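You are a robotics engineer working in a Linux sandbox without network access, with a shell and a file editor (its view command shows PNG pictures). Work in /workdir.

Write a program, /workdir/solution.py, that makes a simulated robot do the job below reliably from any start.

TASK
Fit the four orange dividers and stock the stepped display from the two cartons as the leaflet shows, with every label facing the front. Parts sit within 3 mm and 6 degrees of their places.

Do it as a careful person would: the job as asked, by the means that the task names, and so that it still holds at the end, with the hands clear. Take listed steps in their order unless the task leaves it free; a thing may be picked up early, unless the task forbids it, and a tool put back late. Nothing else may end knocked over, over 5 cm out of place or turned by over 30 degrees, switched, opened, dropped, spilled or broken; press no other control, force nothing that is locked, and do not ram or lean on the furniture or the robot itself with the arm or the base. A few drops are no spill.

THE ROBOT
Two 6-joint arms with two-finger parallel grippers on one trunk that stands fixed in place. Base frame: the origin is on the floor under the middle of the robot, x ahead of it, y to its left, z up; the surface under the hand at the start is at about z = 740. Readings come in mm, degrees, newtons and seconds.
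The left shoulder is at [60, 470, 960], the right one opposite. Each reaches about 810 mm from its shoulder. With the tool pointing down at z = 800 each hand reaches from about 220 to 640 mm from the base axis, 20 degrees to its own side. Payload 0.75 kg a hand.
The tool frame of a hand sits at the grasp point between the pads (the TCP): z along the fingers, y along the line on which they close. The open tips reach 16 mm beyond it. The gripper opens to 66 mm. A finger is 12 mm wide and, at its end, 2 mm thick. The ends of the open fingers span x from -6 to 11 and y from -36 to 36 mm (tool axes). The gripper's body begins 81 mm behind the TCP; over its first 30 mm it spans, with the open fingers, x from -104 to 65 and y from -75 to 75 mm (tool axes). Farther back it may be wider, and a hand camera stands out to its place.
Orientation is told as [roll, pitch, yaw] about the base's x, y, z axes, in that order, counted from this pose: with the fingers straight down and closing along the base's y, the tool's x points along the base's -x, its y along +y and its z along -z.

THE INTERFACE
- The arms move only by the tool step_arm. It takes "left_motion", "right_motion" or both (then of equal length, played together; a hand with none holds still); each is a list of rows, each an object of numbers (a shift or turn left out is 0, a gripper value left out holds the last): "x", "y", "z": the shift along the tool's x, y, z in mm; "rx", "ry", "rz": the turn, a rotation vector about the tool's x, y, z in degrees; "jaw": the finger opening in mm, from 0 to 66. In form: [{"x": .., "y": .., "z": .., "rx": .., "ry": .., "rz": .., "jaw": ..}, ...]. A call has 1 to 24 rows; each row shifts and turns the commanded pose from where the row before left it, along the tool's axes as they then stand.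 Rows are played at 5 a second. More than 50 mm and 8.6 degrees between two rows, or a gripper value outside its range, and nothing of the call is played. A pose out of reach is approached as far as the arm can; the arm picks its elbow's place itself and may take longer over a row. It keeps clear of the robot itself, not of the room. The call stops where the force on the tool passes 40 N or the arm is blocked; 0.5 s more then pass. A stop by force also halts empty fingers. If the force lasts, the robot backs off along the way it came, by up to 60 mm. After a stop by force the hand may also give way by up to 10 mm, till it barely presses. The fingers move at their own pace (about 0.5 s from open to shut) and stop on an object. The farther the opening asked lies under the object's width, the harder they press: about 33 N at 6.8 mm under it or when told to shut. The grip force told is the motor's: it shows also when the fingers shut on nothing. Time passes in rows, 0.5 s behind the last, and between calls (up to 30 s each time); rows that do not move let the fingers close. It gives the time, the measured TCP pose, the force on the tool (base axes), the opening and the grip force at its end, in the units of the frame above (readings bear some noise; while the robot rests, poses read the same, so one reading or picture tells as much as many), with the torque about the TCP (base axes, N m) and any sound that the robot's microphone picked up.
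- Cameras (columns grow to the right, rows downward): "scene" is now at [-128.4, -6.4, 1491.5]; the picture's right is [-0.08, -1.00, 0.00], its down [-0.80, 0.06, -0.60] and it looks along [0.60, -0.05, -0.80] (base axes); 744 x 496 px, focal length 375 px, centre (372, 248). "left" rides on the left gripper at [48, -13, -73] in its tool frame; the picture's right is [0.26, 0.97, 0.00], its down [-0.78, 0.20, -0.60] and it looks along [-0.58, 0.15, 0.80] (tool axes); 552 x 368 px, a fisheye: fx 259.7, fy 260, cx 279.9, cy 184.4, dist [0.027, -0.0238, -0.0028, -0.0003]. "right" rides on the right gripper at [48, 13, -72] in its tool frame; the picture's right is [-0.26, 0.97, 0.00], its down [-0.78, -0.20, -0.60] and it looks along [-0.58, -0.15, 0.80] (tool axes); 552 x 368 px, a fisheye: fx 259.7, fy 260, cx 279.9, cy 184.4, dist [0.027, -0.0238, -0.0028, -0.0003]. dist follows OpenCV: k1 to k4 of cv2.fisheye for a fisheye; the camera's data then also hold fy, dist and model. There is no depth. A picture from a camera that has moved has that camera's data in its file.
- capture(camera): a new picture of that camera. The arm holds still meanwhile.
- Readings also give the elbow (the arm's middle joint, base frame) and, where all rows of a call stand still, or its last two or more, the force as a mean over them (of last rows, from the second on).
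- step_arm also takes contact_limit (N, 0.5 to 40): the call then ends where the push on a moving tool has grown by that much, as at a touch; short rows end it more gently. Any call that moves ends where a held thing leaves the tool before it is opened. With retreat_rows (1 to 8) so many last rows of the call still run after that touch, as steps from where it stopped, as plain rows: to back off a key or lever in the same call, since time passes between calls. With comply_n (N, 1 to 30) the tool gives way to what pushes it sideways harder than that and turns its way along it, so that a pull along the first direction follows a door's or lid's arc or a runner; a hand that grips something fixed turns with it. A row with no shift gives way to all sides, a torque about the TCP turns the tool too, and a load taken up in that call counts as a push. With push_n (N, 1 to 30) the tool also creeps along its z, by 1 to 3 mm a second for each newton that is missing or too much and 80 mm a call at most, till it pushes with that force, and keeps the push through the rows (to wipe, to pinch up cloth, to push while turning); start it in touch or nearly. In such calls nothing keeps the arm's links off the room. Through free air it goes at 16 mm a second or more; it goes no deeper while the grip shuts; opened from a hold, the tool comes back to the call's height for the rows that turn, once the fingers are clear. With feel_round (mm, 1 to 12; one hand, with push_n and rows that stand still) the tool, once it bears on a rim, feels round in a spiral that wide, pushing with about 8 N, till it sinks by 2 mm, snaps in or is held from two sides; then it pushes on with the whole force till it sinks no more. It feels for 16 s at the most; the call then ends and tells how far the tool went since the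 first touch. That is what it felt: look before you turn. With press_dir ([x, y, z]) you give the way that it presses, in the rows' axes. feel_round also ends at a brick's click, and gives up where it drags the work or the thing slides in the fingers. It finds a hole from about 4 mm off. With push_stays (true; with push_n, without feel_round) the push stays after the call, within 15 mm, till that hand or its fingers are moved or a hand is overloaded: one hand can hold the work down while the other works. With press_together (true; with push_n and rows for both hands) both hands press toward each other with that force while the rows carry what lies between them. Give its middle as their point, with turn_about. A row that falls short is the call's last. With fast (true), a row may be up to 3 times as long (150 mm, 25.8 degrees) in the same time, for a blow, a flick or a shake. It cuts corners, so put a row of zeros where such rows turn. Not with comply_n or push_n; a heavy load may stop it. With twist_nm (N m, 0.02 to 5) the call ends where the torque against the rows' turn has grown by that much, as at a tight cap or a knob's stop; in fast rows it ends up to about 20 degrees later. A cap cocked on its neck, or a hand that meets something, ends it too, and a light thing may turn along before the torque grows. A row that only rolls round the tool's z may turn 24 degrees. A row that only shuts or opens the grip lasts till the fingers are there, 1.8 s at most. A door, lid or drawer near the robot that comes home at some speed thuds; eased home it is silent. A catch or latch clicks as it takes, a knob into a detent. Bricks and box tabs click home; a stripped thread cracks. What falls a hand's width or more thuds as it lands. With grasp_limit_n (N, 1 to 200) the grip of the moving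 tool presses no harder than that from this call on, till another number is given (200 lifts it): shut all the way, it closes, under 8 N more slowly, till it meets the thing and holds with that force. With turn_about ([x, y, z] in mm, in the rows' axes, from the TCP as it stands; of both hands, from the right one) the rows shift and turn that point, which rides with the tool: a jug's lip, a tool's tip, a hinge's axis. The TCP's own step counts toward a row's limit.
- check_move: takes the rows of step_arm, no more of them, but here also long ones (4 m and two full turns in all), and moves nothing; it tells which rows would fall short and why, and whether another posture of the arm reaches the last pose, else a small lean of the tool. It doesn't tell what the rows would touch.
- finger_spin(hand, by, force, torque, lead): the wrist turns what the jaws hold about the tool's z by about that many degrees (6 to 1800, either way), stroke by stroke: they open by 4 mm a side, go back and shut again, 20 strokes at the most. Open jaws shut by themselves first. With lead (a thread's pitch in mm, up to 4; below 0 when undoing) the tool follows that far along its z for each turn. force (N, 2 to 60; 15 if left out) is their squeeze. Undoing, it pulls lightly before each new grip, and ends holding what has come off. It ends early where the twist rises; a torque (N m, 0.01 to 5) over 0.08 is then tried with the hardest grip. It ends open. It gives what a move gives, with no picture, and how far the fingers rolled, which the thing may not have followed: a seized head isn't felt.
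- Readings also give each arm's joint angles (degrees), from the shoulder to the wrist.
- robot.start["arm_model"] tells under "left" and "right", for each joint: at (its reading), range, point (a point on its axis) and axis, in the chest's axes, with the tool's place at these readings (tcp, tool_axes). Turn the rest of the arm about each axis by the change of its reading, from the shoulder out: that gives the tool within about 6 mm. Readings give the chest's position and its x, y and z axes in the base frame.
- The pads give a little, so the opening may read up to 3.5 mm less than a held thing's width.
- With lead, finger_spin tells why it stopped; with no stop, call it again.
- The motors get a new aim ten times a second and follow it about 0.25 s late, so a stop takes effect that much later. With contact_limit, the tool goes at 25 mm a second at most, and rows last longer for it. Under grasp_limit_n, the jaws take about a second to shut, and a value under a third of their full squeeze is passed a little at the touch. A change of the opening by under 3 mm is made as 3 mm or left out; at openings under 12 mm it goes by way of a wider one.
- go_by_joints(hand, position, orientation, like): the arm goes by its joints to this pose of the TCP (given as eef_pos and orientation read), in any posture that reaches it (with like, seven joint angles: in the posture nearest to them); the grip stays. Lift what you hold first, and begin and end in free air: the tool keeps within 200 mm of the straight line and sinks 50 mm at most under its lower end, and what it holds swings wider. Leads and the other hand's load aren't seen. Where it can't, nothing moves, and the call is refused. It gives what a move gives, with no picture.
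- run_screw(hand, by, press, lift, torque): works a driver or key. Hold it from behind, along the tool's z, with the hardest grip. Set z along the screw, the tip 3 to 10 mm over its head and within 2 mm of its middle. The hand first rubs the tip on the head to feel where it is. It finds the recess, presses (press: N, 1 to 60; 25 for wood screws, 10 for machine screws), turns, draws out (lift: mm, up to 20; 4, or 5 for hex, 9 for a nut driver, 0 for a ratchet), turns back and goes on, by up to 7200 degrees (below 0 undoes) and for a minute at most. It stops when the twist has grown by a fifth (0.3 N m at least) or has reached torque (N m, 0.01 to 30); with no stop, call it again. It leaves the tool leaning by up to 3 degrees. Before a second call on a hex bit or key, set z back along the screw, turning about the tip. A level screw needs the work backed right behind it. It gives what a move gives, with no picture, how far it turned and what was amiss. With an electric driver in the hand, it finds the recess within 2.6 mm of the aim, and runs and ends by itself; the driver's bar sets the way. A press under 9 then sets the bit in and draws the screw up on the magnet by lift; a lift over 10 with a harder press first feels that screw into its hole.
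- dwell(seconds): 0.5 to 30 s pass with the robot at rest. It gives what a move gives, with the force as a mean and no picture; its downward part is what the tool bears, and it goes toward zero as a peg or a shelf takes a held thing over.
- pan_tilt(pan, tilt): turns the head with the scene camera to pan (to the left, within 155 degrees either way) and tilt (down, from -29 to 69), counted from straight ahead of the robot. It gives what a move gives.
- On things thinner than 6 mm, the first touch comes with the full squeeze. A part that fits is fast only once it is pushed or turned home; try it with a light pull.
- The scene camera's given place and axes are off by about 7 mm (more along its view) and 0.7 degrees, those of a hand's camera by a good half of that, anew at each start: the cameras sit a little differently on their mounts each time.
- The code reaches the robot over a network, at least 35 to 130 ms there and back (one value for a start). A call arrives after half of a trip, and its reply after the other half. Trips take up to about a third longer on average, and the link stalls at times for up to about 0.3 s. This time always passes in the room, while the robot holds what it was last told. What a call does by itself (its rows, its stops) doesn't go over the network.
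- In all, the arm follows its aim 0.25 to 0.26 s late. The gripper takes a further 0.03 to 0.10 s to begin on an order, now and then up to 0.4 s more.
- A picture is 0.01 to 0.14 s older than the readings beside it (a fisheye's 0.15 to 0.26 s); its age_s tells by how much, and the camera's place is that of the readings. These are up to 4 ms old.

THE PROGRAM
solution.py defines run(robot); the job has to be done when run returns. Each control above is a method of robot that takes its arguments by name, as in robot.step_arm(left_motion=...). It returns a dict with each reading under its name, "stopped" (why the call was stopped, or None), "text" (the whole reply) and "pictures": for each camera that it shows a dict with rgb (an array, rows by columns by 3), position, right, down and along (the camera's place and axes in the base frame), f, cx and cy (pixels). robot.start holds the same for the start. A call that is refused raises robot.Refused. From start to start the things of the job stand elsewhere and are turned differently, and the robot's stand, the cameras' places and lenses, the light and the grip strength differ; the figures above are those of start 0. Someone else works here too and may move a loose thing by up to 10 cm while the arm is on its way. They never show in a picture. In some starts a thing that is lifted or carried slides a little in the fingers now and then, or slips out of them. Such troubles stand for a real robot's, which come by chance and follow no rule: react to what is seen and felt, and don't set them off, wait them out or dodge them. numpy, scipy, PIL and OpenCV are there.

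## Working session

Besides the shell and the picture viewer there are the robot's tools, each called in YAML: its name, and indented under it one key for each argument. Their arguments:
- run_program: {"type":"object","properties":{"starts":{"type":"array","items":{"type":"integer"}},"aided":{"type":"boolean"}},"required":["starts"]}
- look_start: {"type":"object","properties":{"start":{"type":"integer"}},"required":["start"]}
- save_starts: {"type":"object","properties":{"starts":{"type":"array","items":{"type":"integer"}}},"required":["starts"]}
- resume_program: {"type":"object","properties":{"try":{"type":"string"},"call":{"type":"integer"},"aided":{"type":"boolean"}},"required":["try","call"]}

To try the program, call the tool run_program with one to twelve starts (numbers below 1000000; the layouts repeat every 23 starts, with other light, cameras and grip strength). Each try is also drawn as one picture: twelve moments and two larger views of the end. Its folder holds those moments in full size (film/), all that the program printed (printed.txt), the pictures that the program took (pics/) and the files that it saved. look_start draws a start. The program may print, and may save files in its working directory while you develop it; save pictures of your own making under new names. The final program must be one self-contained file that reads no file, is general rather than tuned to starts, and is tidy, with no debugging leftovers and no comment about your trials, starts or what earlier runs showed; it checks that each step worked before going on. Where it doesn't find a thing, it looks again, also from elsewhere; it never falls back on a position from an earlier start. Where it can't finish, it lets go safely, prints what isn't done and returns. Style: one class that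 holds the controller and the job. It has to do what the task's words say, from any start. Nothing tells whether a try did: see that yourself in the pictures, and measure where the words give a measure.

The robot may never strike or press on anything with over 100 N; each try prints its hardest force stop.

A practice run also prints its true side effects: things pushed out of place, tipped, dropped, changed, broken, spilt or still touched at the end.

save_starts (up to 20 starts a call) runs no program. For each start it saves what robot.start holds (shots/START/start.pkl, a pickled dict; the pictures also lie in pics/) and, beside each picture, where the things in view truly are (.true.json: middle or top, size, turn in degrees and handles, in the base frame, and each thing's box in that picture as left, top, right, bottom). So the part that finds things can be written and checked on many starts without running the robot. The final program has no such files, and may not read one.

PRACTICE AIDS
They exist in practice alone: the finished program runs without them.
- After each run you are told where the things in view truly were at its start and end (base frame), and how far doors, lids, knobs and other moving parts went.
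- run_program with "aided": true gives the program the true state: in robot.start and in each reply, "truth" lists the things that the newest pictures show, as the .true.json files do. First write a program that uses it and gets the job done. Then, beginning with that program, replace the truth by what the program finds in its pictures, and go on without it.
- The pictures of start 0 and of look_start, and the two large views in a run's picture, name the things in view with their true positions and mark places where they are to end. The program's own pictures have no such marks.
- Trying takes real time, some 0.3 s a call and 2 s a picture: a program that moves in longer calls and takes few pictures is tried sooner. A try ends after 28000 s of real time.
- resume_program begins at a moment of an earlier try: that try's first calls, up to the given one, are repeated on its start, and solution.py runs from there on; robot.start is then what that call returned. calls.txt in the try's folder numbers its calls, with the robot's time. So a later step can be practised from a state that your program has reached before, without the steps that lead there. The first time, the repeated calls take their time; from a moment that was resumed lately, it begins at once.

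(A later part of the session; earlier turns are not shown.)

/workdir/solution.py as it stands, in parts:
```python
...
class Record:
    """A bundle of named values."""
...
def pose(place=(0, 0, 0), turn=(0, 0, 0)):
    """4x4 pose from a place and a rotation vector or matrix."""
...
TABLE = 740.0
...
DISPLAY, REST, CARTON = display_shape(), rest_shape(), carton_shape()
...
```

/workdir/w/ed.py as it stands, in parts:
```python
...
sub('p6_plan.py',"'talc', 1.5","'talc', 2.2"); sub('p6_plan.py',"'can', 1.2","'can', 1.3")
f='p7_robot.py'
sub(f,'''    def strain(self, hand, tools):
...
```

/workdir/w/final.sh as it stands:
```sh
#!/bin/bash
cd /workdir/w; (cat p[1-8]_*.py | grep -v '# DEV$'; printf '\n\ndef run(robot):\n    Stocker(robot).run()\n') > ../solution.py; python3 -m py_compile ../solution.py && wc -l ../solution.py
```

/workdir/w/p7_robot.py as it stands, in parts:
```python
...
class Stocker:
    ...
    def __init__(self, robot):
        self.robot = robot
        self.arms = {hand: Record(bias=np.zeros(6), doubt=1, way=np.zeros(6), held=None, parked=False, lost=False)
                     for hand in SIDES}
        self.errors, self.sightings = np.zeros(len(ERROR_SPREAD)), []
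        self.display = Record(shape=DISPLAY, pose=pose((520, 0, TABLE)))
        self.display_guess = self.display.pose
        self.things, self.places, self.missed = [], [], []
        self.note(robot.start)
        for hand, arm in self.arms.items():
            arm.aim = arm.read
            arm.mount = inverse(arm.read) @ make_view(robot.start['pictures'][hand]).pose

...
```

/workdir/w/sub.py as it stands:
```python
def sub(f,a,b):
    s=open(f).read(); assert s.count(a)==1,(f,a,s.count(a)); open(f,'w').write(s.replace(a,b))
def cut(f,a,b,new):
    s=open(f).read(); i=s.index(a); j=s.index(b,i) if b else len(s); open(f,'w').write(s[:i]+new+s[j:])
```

View /workdir/w/a.png

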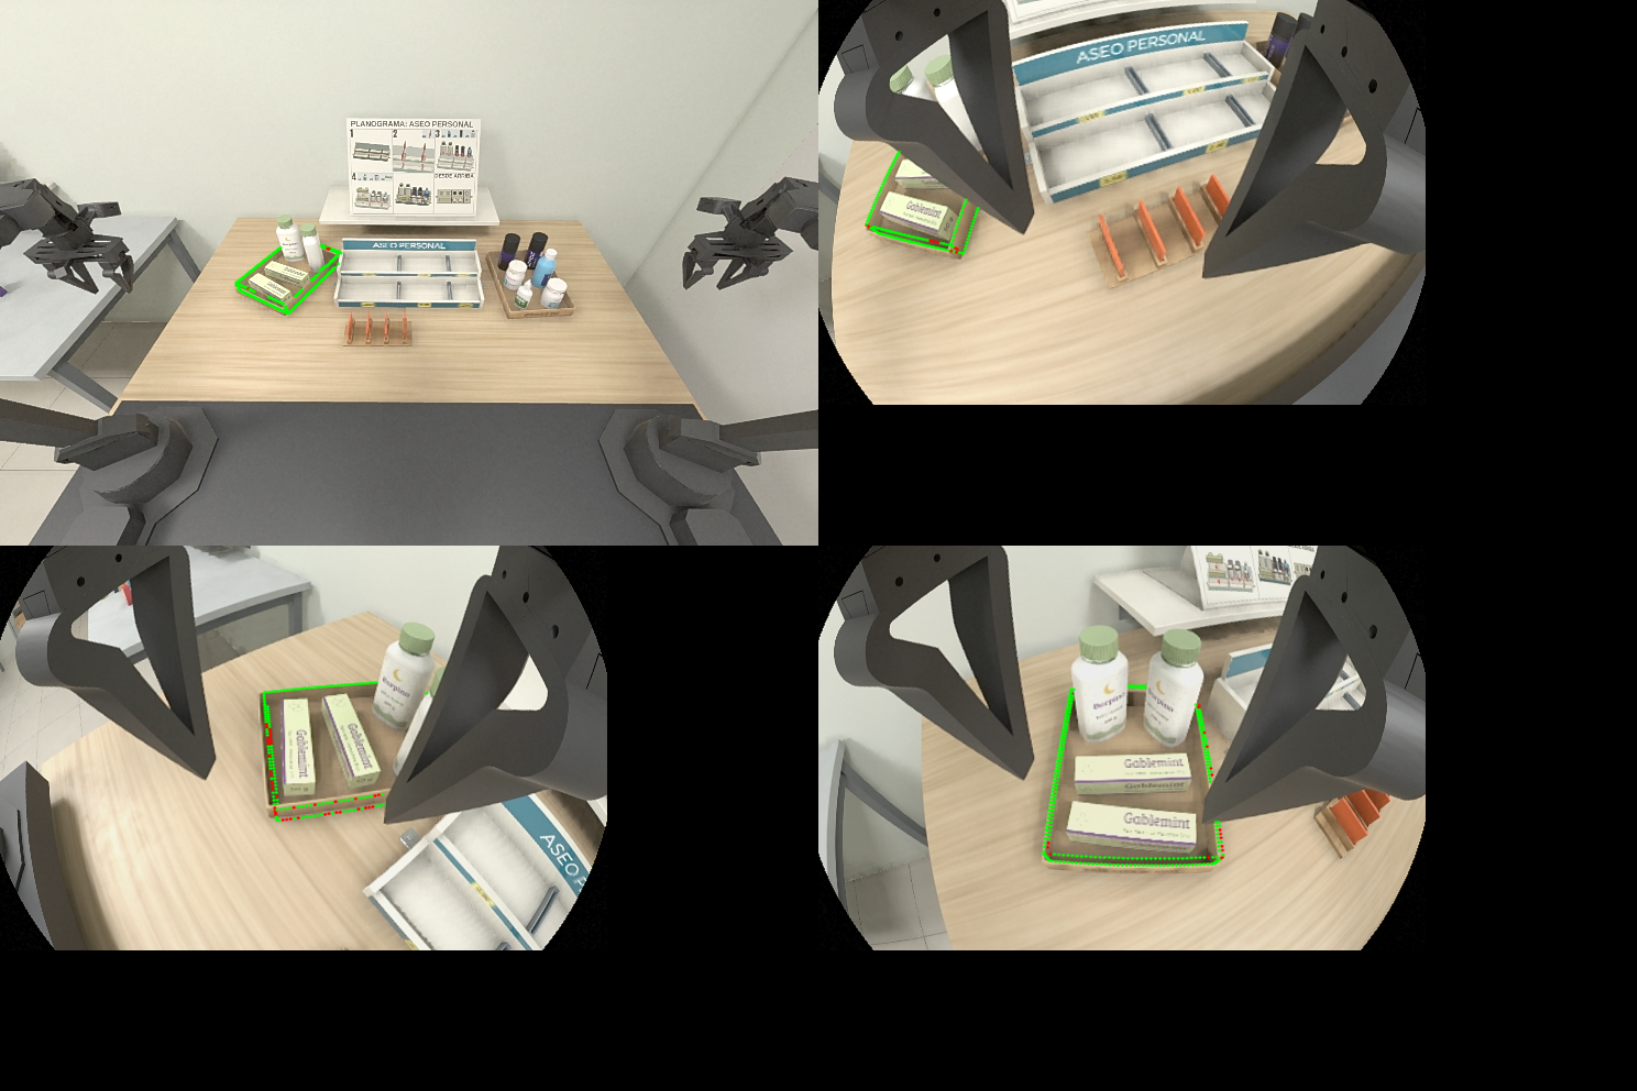

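```bash
cd /workdir/w && cp bak34/p4_survey.py .; cat p1_geom.py p5_arm.py; head -c 400 p2_sheet.py
```

```text
"""Fits four dividers into a stepped display and stocks it from two cartons, as its leaflet shows.

The head's camera finds the display. Each hand's camera then sights it from several sides, which calibrates that arm.
Things are found by their colours and located by fitting their outlines and labels to the pictures. Each is carried
to its place, by way of the table if it has to be turned or handed over, and watched in the fingers as it is lowered.
It is then looked at, and taken up again until it stands exactly. After any trouble the table is surveyed anew.

Lengths are in millimetres and angles in degrees. A pose is a 4x4 matrix. A thing is a record of a shape and a pose;
its origin is the middle of its base, and its label faces along its -x.
"""
import base64
from contextlib import suppress
from functools import partial

import cv2
import numpy as np
from scipy.optimize import linear_sum_assignment
from scipy.sparse.csgraph import dijkstra
from scipy.spatial import ConvexHull
from scipy.spatial.transform import Rotation


class Record:
    """A bundle of named values."""

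    def __init__(self, **values):
        vars(self).update(values)


class Trouble(Exception):
    """A step did not work out."""


# ------------------------------------------------------------------ poses

X, Y, Z = np.eye(3)


def pose(place=(0, 0, 0), turn=(0, 0, 0)):
    """4x4 pose from a place and a rotation vector or matrix."""
    turn = np.asarray(turn, float)
    out = np.eye(4)
    out[:3, :3] = turn if turn.ndim == 2 else cv2.Rodrigues(np.radians(turn))[0]
    out[:3, 3] = place
    return out


def inverse(frame):
    return pose(-frame[:3, 3] @ frame[:3, :3], frame[:3, :3].T)


def carry(frame, points):
    return points @ frame[:3, :3].T + frame[:3, 3]


def carry_each(frames, points):
    return points @ frames[:, :3, :3].transpose(0, 2, 1) + frames[:, None, :3, 3]


def shifted(frame, shift):
    return pose(frame[:3, 3] + shift, frame[:3, :3])


def nudged(frame, step, pivot=None):
    """The frame shifted by step[:3] and turned by step[3:] about the pivot, in world axes."""
    pivot = frame[:3, 3] if pivot is None else pivot
    return pose(pivot + step[:3], step[3:]) @ shifted(frame, -pivot)


def difference(start, goal):
    """The step for which nudged(start, step) is the goal."""
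    turn = Rotation.from_matrix(goal[:3, :3] @ start[:3, :3].T).as_rotvec(degrees=True)
    return np.concatenate([goal[:3, 3] - start[:3, 3], turn])


def between(start, goal, share):
    return nudged(start, difference(start, goal) * share)


def heading(frame):
    return np.degrees(np.arctan2(frame[1, 0], frame[0, 0]))


def lean(frame):
    return np.degrees(np.arccos(np.clip(frame[2, 2], -1, 1)))


def wrapped(angle, period=360):
    return (angle + period / 2) % period - period / 2


def norm(vectors):
    return np.linalg.norm(vectors, axis=-1)


def unit(vectors):
    return vectors / (norm(vectors)[..., None] + 1e-12)


# ------------------------------------------------------------------ shapes made of convex solids

BATCH = 10000


def block(xs, ys, zs):
    return np.array([(x, y, z) for x in xs for y in ys for z in zs], float)


def ring(angles, deep, wide, squareness=2.0):
    """Points of an oval; angle 0 is its front, on the -x side."""
    c, s = np.cos(np.radians(angles)), np.sin(np.radians(angles))
    radius = (np.abs(c / deep) ** squareness + np.abs(s / wide) ** squareness) ** (-1 / squareness)
    return np.stack([-c * radius, -s * radius], -1)


def drum(*levels):
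    """Corners of a round solid; each level is its height and the arguments of ring."""
    angles = np.arange(5, 360, 10)
    return np.vstack([np.c_[ring(angles, *size), np.full(len(angles), z)] for z, *size in levels])


def shape(parts, spacing=3.0, shaded=False):
    """Face planes and edge samples of convex solids, each given as (corners, colour).

    The outline of a shaded shape may look lighter or darker than what is behind it.
    """
    planes, samples = [], []
    for index, (corners, _) in enumerate(parts):
        hull = ConvexHull(corners)
        faces = hull.equations
        planes.append(faces[np.unique(faces.round(3) + 0.0, axis=0, return_index=True)[1]])
        for face, (triangle, neighbours) in enumerate(zip(hull.simplices, hull.neighbors)):
            for opposite, other in enumerate(neighbours):
                a, b = corners[np.delete(triangle, opposite)]
                count = round(norm(b - a) / spacing + 0.3)
                if other > face and count and faces[face, :3] @ faces[other, :3] < 0.9995:
                    rest = np.r_[(b - a) / count, faces[face, :3], faces[other, :3], index]
                    points = a + np.outer((np.arange(count) + 0.5) / count, b - a)
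                    samples.append(np.c_[points, np.tile(rest, (count, 1))])
    samples = np.vstack(samples)
    corners = np.vstack([part[0] for part in parts])
    low, high = corners.min(0), corners.max(0)
    return Record(parts=parts, planes=np.vstack(planes).astype(np.float32),
                  firsts=np.cumsum([0] + [len(p) for p in planes[:-1]]),
                  colours=np.array([part[1] for part in parts], float),
                  edge=samples[:, :3], along=samples[:, 3:6], sides=samples[:, 6:12].reshape(-1, 2, 3),
                  owner=samples[:, 12].astype(int), corners=corners, low=low, high=high,
                  middle=(low + high) / 2, radius=norm(corners - (low + high) / 2).max(), shaded=shaded,
                  labels=[], trim=0, name=None, upright=None)


def foot(form, frame):
    """Where a shape would stand if let go at this pose: under its origin, at the height of its lowest corner."""
    return np.r_[frame[:2, 3], carry(frame, form.corners)[:, 2].min() - form.low[2]]


def cast(origin, rays, things):
    """For each ray the distance to the first hit, the thing, its solid and its colour."""
    if len(rays) > BATCH:
        parts = [cast(origin, rays[first:first + BATCH], things) for first in range(0, len(rays), BATCH)]
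        return tuple(np.concatenate(part) for part in zip(*parts))
    depth = np.full(len(rays), np.inf)
    which, solid = np.full((2, len(rays)), -1)
    colour = np.tile(WALL, (len(rays), 1))
    for index, thing in enumerate(things):
        form = thing.shape
        start, ways = carry(inverse(thing.pose), origin), rays @ thing.pose[:3, :3]
        ends = (np.array([form.low, form.high])[:, None] - start) / np.where(ways == 0, 1e-9, ways)
        near = np.flatnonzero(np.maximum(ends.min(0).max(1), 0) < ends.max(0).min(1) + 1)
        if not len(near):
            continue
        slope = ways[near].astype(np.float32) @ form.planes[:, :3].T
        slope[slope == 0] = 1e-9
        reach = -(form.planes @ np.r_[start, 1]).astype(np.float32) / slope
        enter = np.maximum.reduceat(np.where(slope < 0, reach, -np.inf), form.firsts, axis=1)
        leave = np.minimum.reduceat(np.where(slope > 0, reach, np.inf), form.firsts, axis=1)
        enter[(enter > leave) | (enter <= 0)] = np.inf
        first, distance = enter.argmin(1), enter.min(1)
        closer = distance < depth[near]
        hit = near[closer]
        depth[hit], which[hit], solid[hit] = distance[closer], index, first[closer]
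        colour[hit] = form.colours[first[closer]]
    return depth, which, solid, colour


def gaps(points, things, far=40.0):
    """How far each point is from the nearest of the things, up to far; negative inside."""
    gap = np.full(len(points), far)
    low, high = points.min(0) - far, points.max(0) + far
    for thing in things:
        form = thing.shape
        middle = carry(thing.pose, form.middle)
        if norm(middle - np.clip(middle, low, high)) > form.radius:
            continue
        local = (points - thing.pose[:3, 3]) @ thing.pose[:3, :3]
        outside = np.maximum(np.maximum(form.low - local, local - form.high), 0)
        near = np.flatnonzero(np.einsum('nk,nk->n', outside, outside) < far ** 2)
        if len(near):
            height = local[near].astype(np.float32) @ form.planes[:, :3].T + form.planes[:, 3]
            gap[near] = np.minimum(gap[near], np.maximum.reduceat(height, form.firsts, axis=1).min(1))
    return gap


# ------------------------------------------------------------------ the arms

SIDES = {'left': 1, 'right': -1}
LINKS = ((0, 0, 0), (0, 0, 0), (60, 0, 300), (0, 0, 200), (0, 0, 100), (0, 0, 70), (0, 0, 129.8))
AXES = np.array([Z, Y, Y, Z, Y, Z, Z])
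UPPER_ARM, FOREARM, HAND = np.hypot(60, 300), 300.0, 199.8
CRANK = np.degrees(np.arctan2(60, 300))
# Weight (N) and its centre for the link behind each joint.
WEIGHTS = np.array([0, 9.8, 7.4, 0, 1.2, 5.9])
CENTRES = np.array([(0, 0, 0, 1), (20, 0, 200, 1), (0, 0, 130, 1), (0, 0, 0, 1), (0, 0, 50, 1), (-15, 0, 30, 1)])
COMMAND_RANGE = ((-170, -90, 14, -170, 7, -172), (170, 69.9, 160, 170, 124, 172))


def shoulder(hand):
    return np.array([60.0, 470 * SIDES[hand], 960])


def chain(hand, joints):
    """The frames behind the six joints, and last that of the tool."""
    frames = [pose(shoulder(hand))]
    for link, axis, angle in zip(LINKS, AXES, [*joints, 0]):
        frames.append(frames[-1] @ pose(link, axis * angle))
    return np.array(frames[1:])


def loads(frames, carried=0.0):
    """The torque (N m) that the weight of the arm and of what it carries puts on each joint."""
    centres = np.einsum('jab,jb->ja', frames[:6, :3], CENTRES)
    levers = (np.triu(WEIGHTS * np.ones((6, 1)))[..., None] * (centres - frames[:6, None, :3, 3])).sum(1)
    levers += carried * (frames[6, :3, 3] - frames[:6, :3, 3])
    axes = np.einsum('jab,jb->ja', frames[:6, :3, :3], AXES[:6])
    return (levers[:, 0] * axes[:, 1] - levers[:, 1] * axes[:, 0]) / 1000


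def wrist_of(tool):
    return tool[..., :3, 3] - HAND * tool[..., :3, 2]


def joints_for(hand, tool):
    """Joint angles for one tool pose or many; the arm is straight where it can't reach."""
    x, y, z = np.moveaxis(wrist_of(tool) - shoulder(hand), -1, 0)
    waist = np.arctan2(y, x)
    stretch = (x * x + y * y + z * z - UPPER_ARM ** 2 - FOREARM ** 2) / (2 * UPPER_ARM * FOREARM)
    elbow = np.arccos(np.clip(stretch, -1, 1))
    upper = np.arctan2(np.hypot(x, y), z) - np.arctan2(FOREARM * np.sin(elbow), UPPER_ARM + FOREARM * np.cos(elbow))
    out = np.stack([np.cos(waist), np.sin(waist), 0 * waist], -1)
    along = out * np.sin(upper + elbow)[..., None] + Z * np.cos(upper + elbow)[..., None]
    across = np.cross(Z, out)
    m = np.stack([np.cross(across, along), across, along], -2) @ tool[..., :3, :3]
    angles = [waist, upper, elbow, np.arctan2(m[..., 1, 2], m[..., 0, 2]),
              np.arccos(np.clip(m[..., 2, 2], -1, 1)), np.arctan2(m[..., 2, 1], -m[..., 2, 0])]
    return np.degrees(np.stack(angles, -1)) + [0, -CRANK, CRANK, 0, 0, 0]


def tool_pose(place, azimuth, pitch, roll=0.0):
    """Fingers down, leant forward by pitch and sideways by roll, then turned to the azimuth."""
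    return pose(place, Z * azimuth) @ pose(turn=X * roll) @ pose(turn=Y * (180 - pitch))


def pulled_in(hand, tool):
    """The tool pose moved level toward the shoulder as far as the arm's reach asks."""
    arm = wrist_of(tool) - shoulder(hand)
    room = np.sqrt(max(590 ** 2 - arm[2] ** 2, 1)) - max(0, -0.2 * arm[2])
    return shifted(tool, -unit(arm * [1, 1, 0]) * max(0, norm(arm[:2]) - room))


def raised(hand, tool, height):
    """The tool pose higher up, and nearer to the shoulder where the arm would else have to stretch."""
    arm = wrist_of(tool) - shoulder(hand)
    room = np.sqrt(max(max(norm(arm), 590) ** 2 - (arm[2] + height) ** 2, 1))
    return shifted(tool, Z * height - unit(arm * [1, 1, 0]) * max(0, norm(arm[:2]) - room))


def shoulder_load(joints, carried):
    """What loads gives for the shoulder, nearly, for many postures at once."""
    _, upper, elbow, roll, wrist, _ = np.moveaxis(np.radians(joints), -1, 0)
    fore = upper + elbow
    hand = np.sin(fore) * np.cos(wrist) + np.cos(fore) * np.sin(wrist) * np.cos(roll)
    return ((6.31 + 0.3 * carried) * np.sin(upper) + (1.07 + 0.06 * carried) * np.cos(upper)
            + (3.09 + 0.3 * carried) * np.sin(fore) + (0.65 + 0.2 * carried) * hand)


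def strain(joints, carried=0.0):
    """A cost that grows toward the joints' limits, the straight elbow and wrist, and all that the shoulder can lift."""
    room = np.minimum(joints - [-120, -50, 21, -135, 13, -160], [120, 69.3, 150, 135, 120, 160] - joints)
    effort = 4 * np.maximum(shoulder_load(joints, carried) - 10.3, 0) ** 2
    return np.where(room.min(-1) > 0, np.exp(-np.abs(room) / [5, 4, 8, 25, 10, 15]).sum(-1) + effort, np.inf)


def sag(torques):
    """The joints stick: at rest each lies within a band about its aim. This is the middle of that band."""
    return np.array([0, -0.8, -0.5, 0, -0.2, 0]) + torques * [0, 0.18, 0.18, 0.6, 1.0, 0]


def drag(torques):
    """Half the width of the band within which each joint sticks."""
    return np.array([0.13, 0.2, 0.4, 0.25, 0.15, 0.25]) + np.abs(torques) * [0, 0.095, 0, 0.3, 0.4, 0]


def skin(xs, ys, zs, spacing=13):
    """Points on the faces of a block."""
    points = block(*(np.linspace(low, high, int((high - low) / spacing) + 2) for low, high in (xs, ys, zs)))
    return points[(np.isin(points[:, 0], xs)) | np.isin(points[:, 1], ys) | np.isin(points[:, 2], zs)]


HAND_SKIN = np.vstack([skin((-20, 23), (-75, 75), (-103, -80), 10), skin((23, 65), (-24, 24), (-92, -68), 10),
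                       skin((-104, -30), (-25, 25), (-138, -100)), skin((-38, 38), (-38, 38), (-220, -103), 20)])
ARM_SKIN = skin((-35, 35), (-35, 35), (60, 300), 35)
FINGER_SKIN = FINGERS[1].edge[::3]


def arm_points(frames, jaw):
    finger = FINGER_SKIN + Y * jaw / 2
    hand = np.vstack([finger, finger * [1, -1, 1], HAND_SKIN])
    return np.vstack([carry(frames[-1], hand), carry(frames[2], ARM_SKIN)])


def cheapest_way(costs):
    """The nodes from the first to the second along the cheapest edges; None if there is no way."""
    total, before = dijkstra(np.where(np.isfinite(costs), costs, 0), indices=0, return_predecessors=True)
    way = [1]
    while np.isfinite(total[1]) and way[-1]:
        way.append(before[way[-1]])
    return way[::-1] if np.isfinite(total[1]) else None
# The labels one below the other, a pixel to each of their points, as a WebP picture.
LABEL_SHEET = """
UklGRpYMAABXRUJQVlA4IIoMAAAwVgCdASqQAKYBPsFYpkynpSQiqhQLSPAYCWludGBoeRom2aSErujj6V0TnesA409rkNmqjfUQi3G4j5o5XlBUpwPQZE/+
djLTTp91i38w8yYPDFOnH9TqgIWk//tUAiOrPlcnxk5gIWgkkC3GbGGopBxnvBJeVShk+4sfDFSJ39prBbcFIoI6uC/TmFFq8UGg0r0W6AdHdE2ftT/74opO
IYFO9WPx2Fq5U1OvbvOntyGa7qjfoT2580QtC2wywDxDdJpUkFhRGO
```

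```bash
cd /workdir/w && export OMP_NUM_THREADS=1 OPENBLAS_NUM_THREADS=1; python3 - <<'E'
from sub import *
sub('p7_robot.py',"""        self.display = Record(shape=DISPLAY, pose=pose((520, 0, TABLE)))
""","""        # Till the display is found, the arms keep clear of the table's middle.
        self.display = Record(shape=DISPLAY, pose=pose((520, 0, TABLE)))
""")
E
python3 mock.py "(10,)"; mkdir -p bak35; cp p[1-8]_*.py bak35/; ./final.sh; cp ../solution.py bak35/solution.py; grep -n 'DEV\|trace\|truth\|open(' ../solution.py; grep -n '.\{121,\}' ../solution.py | cut -c1-50; python3 -m pyflakes ../solution.py 2>&1 | head; tail -8 ../solution.py
```

```text
10 div:l53 div:r35 div:l35 div:r24 can:r24> can:r53 tal:l45^74 can:r35^58 tal:l35^74 gel:r35^74 too:l14 too:l0> too:l18 tub:r35 tub:r24 glu:r24 | open 0 calls 320 40s
2122 ../solution.py
python3.13: No module named pyflakes
        if not self.places:
            print('Not done: the dividers and all of the goods.')
        for place in self.open_places():
            print(f'Not done: the {place.shape.name} at {place.pose[:2, 3]} in the display.')


def run(robot):
    Stocker(robot).run()
```

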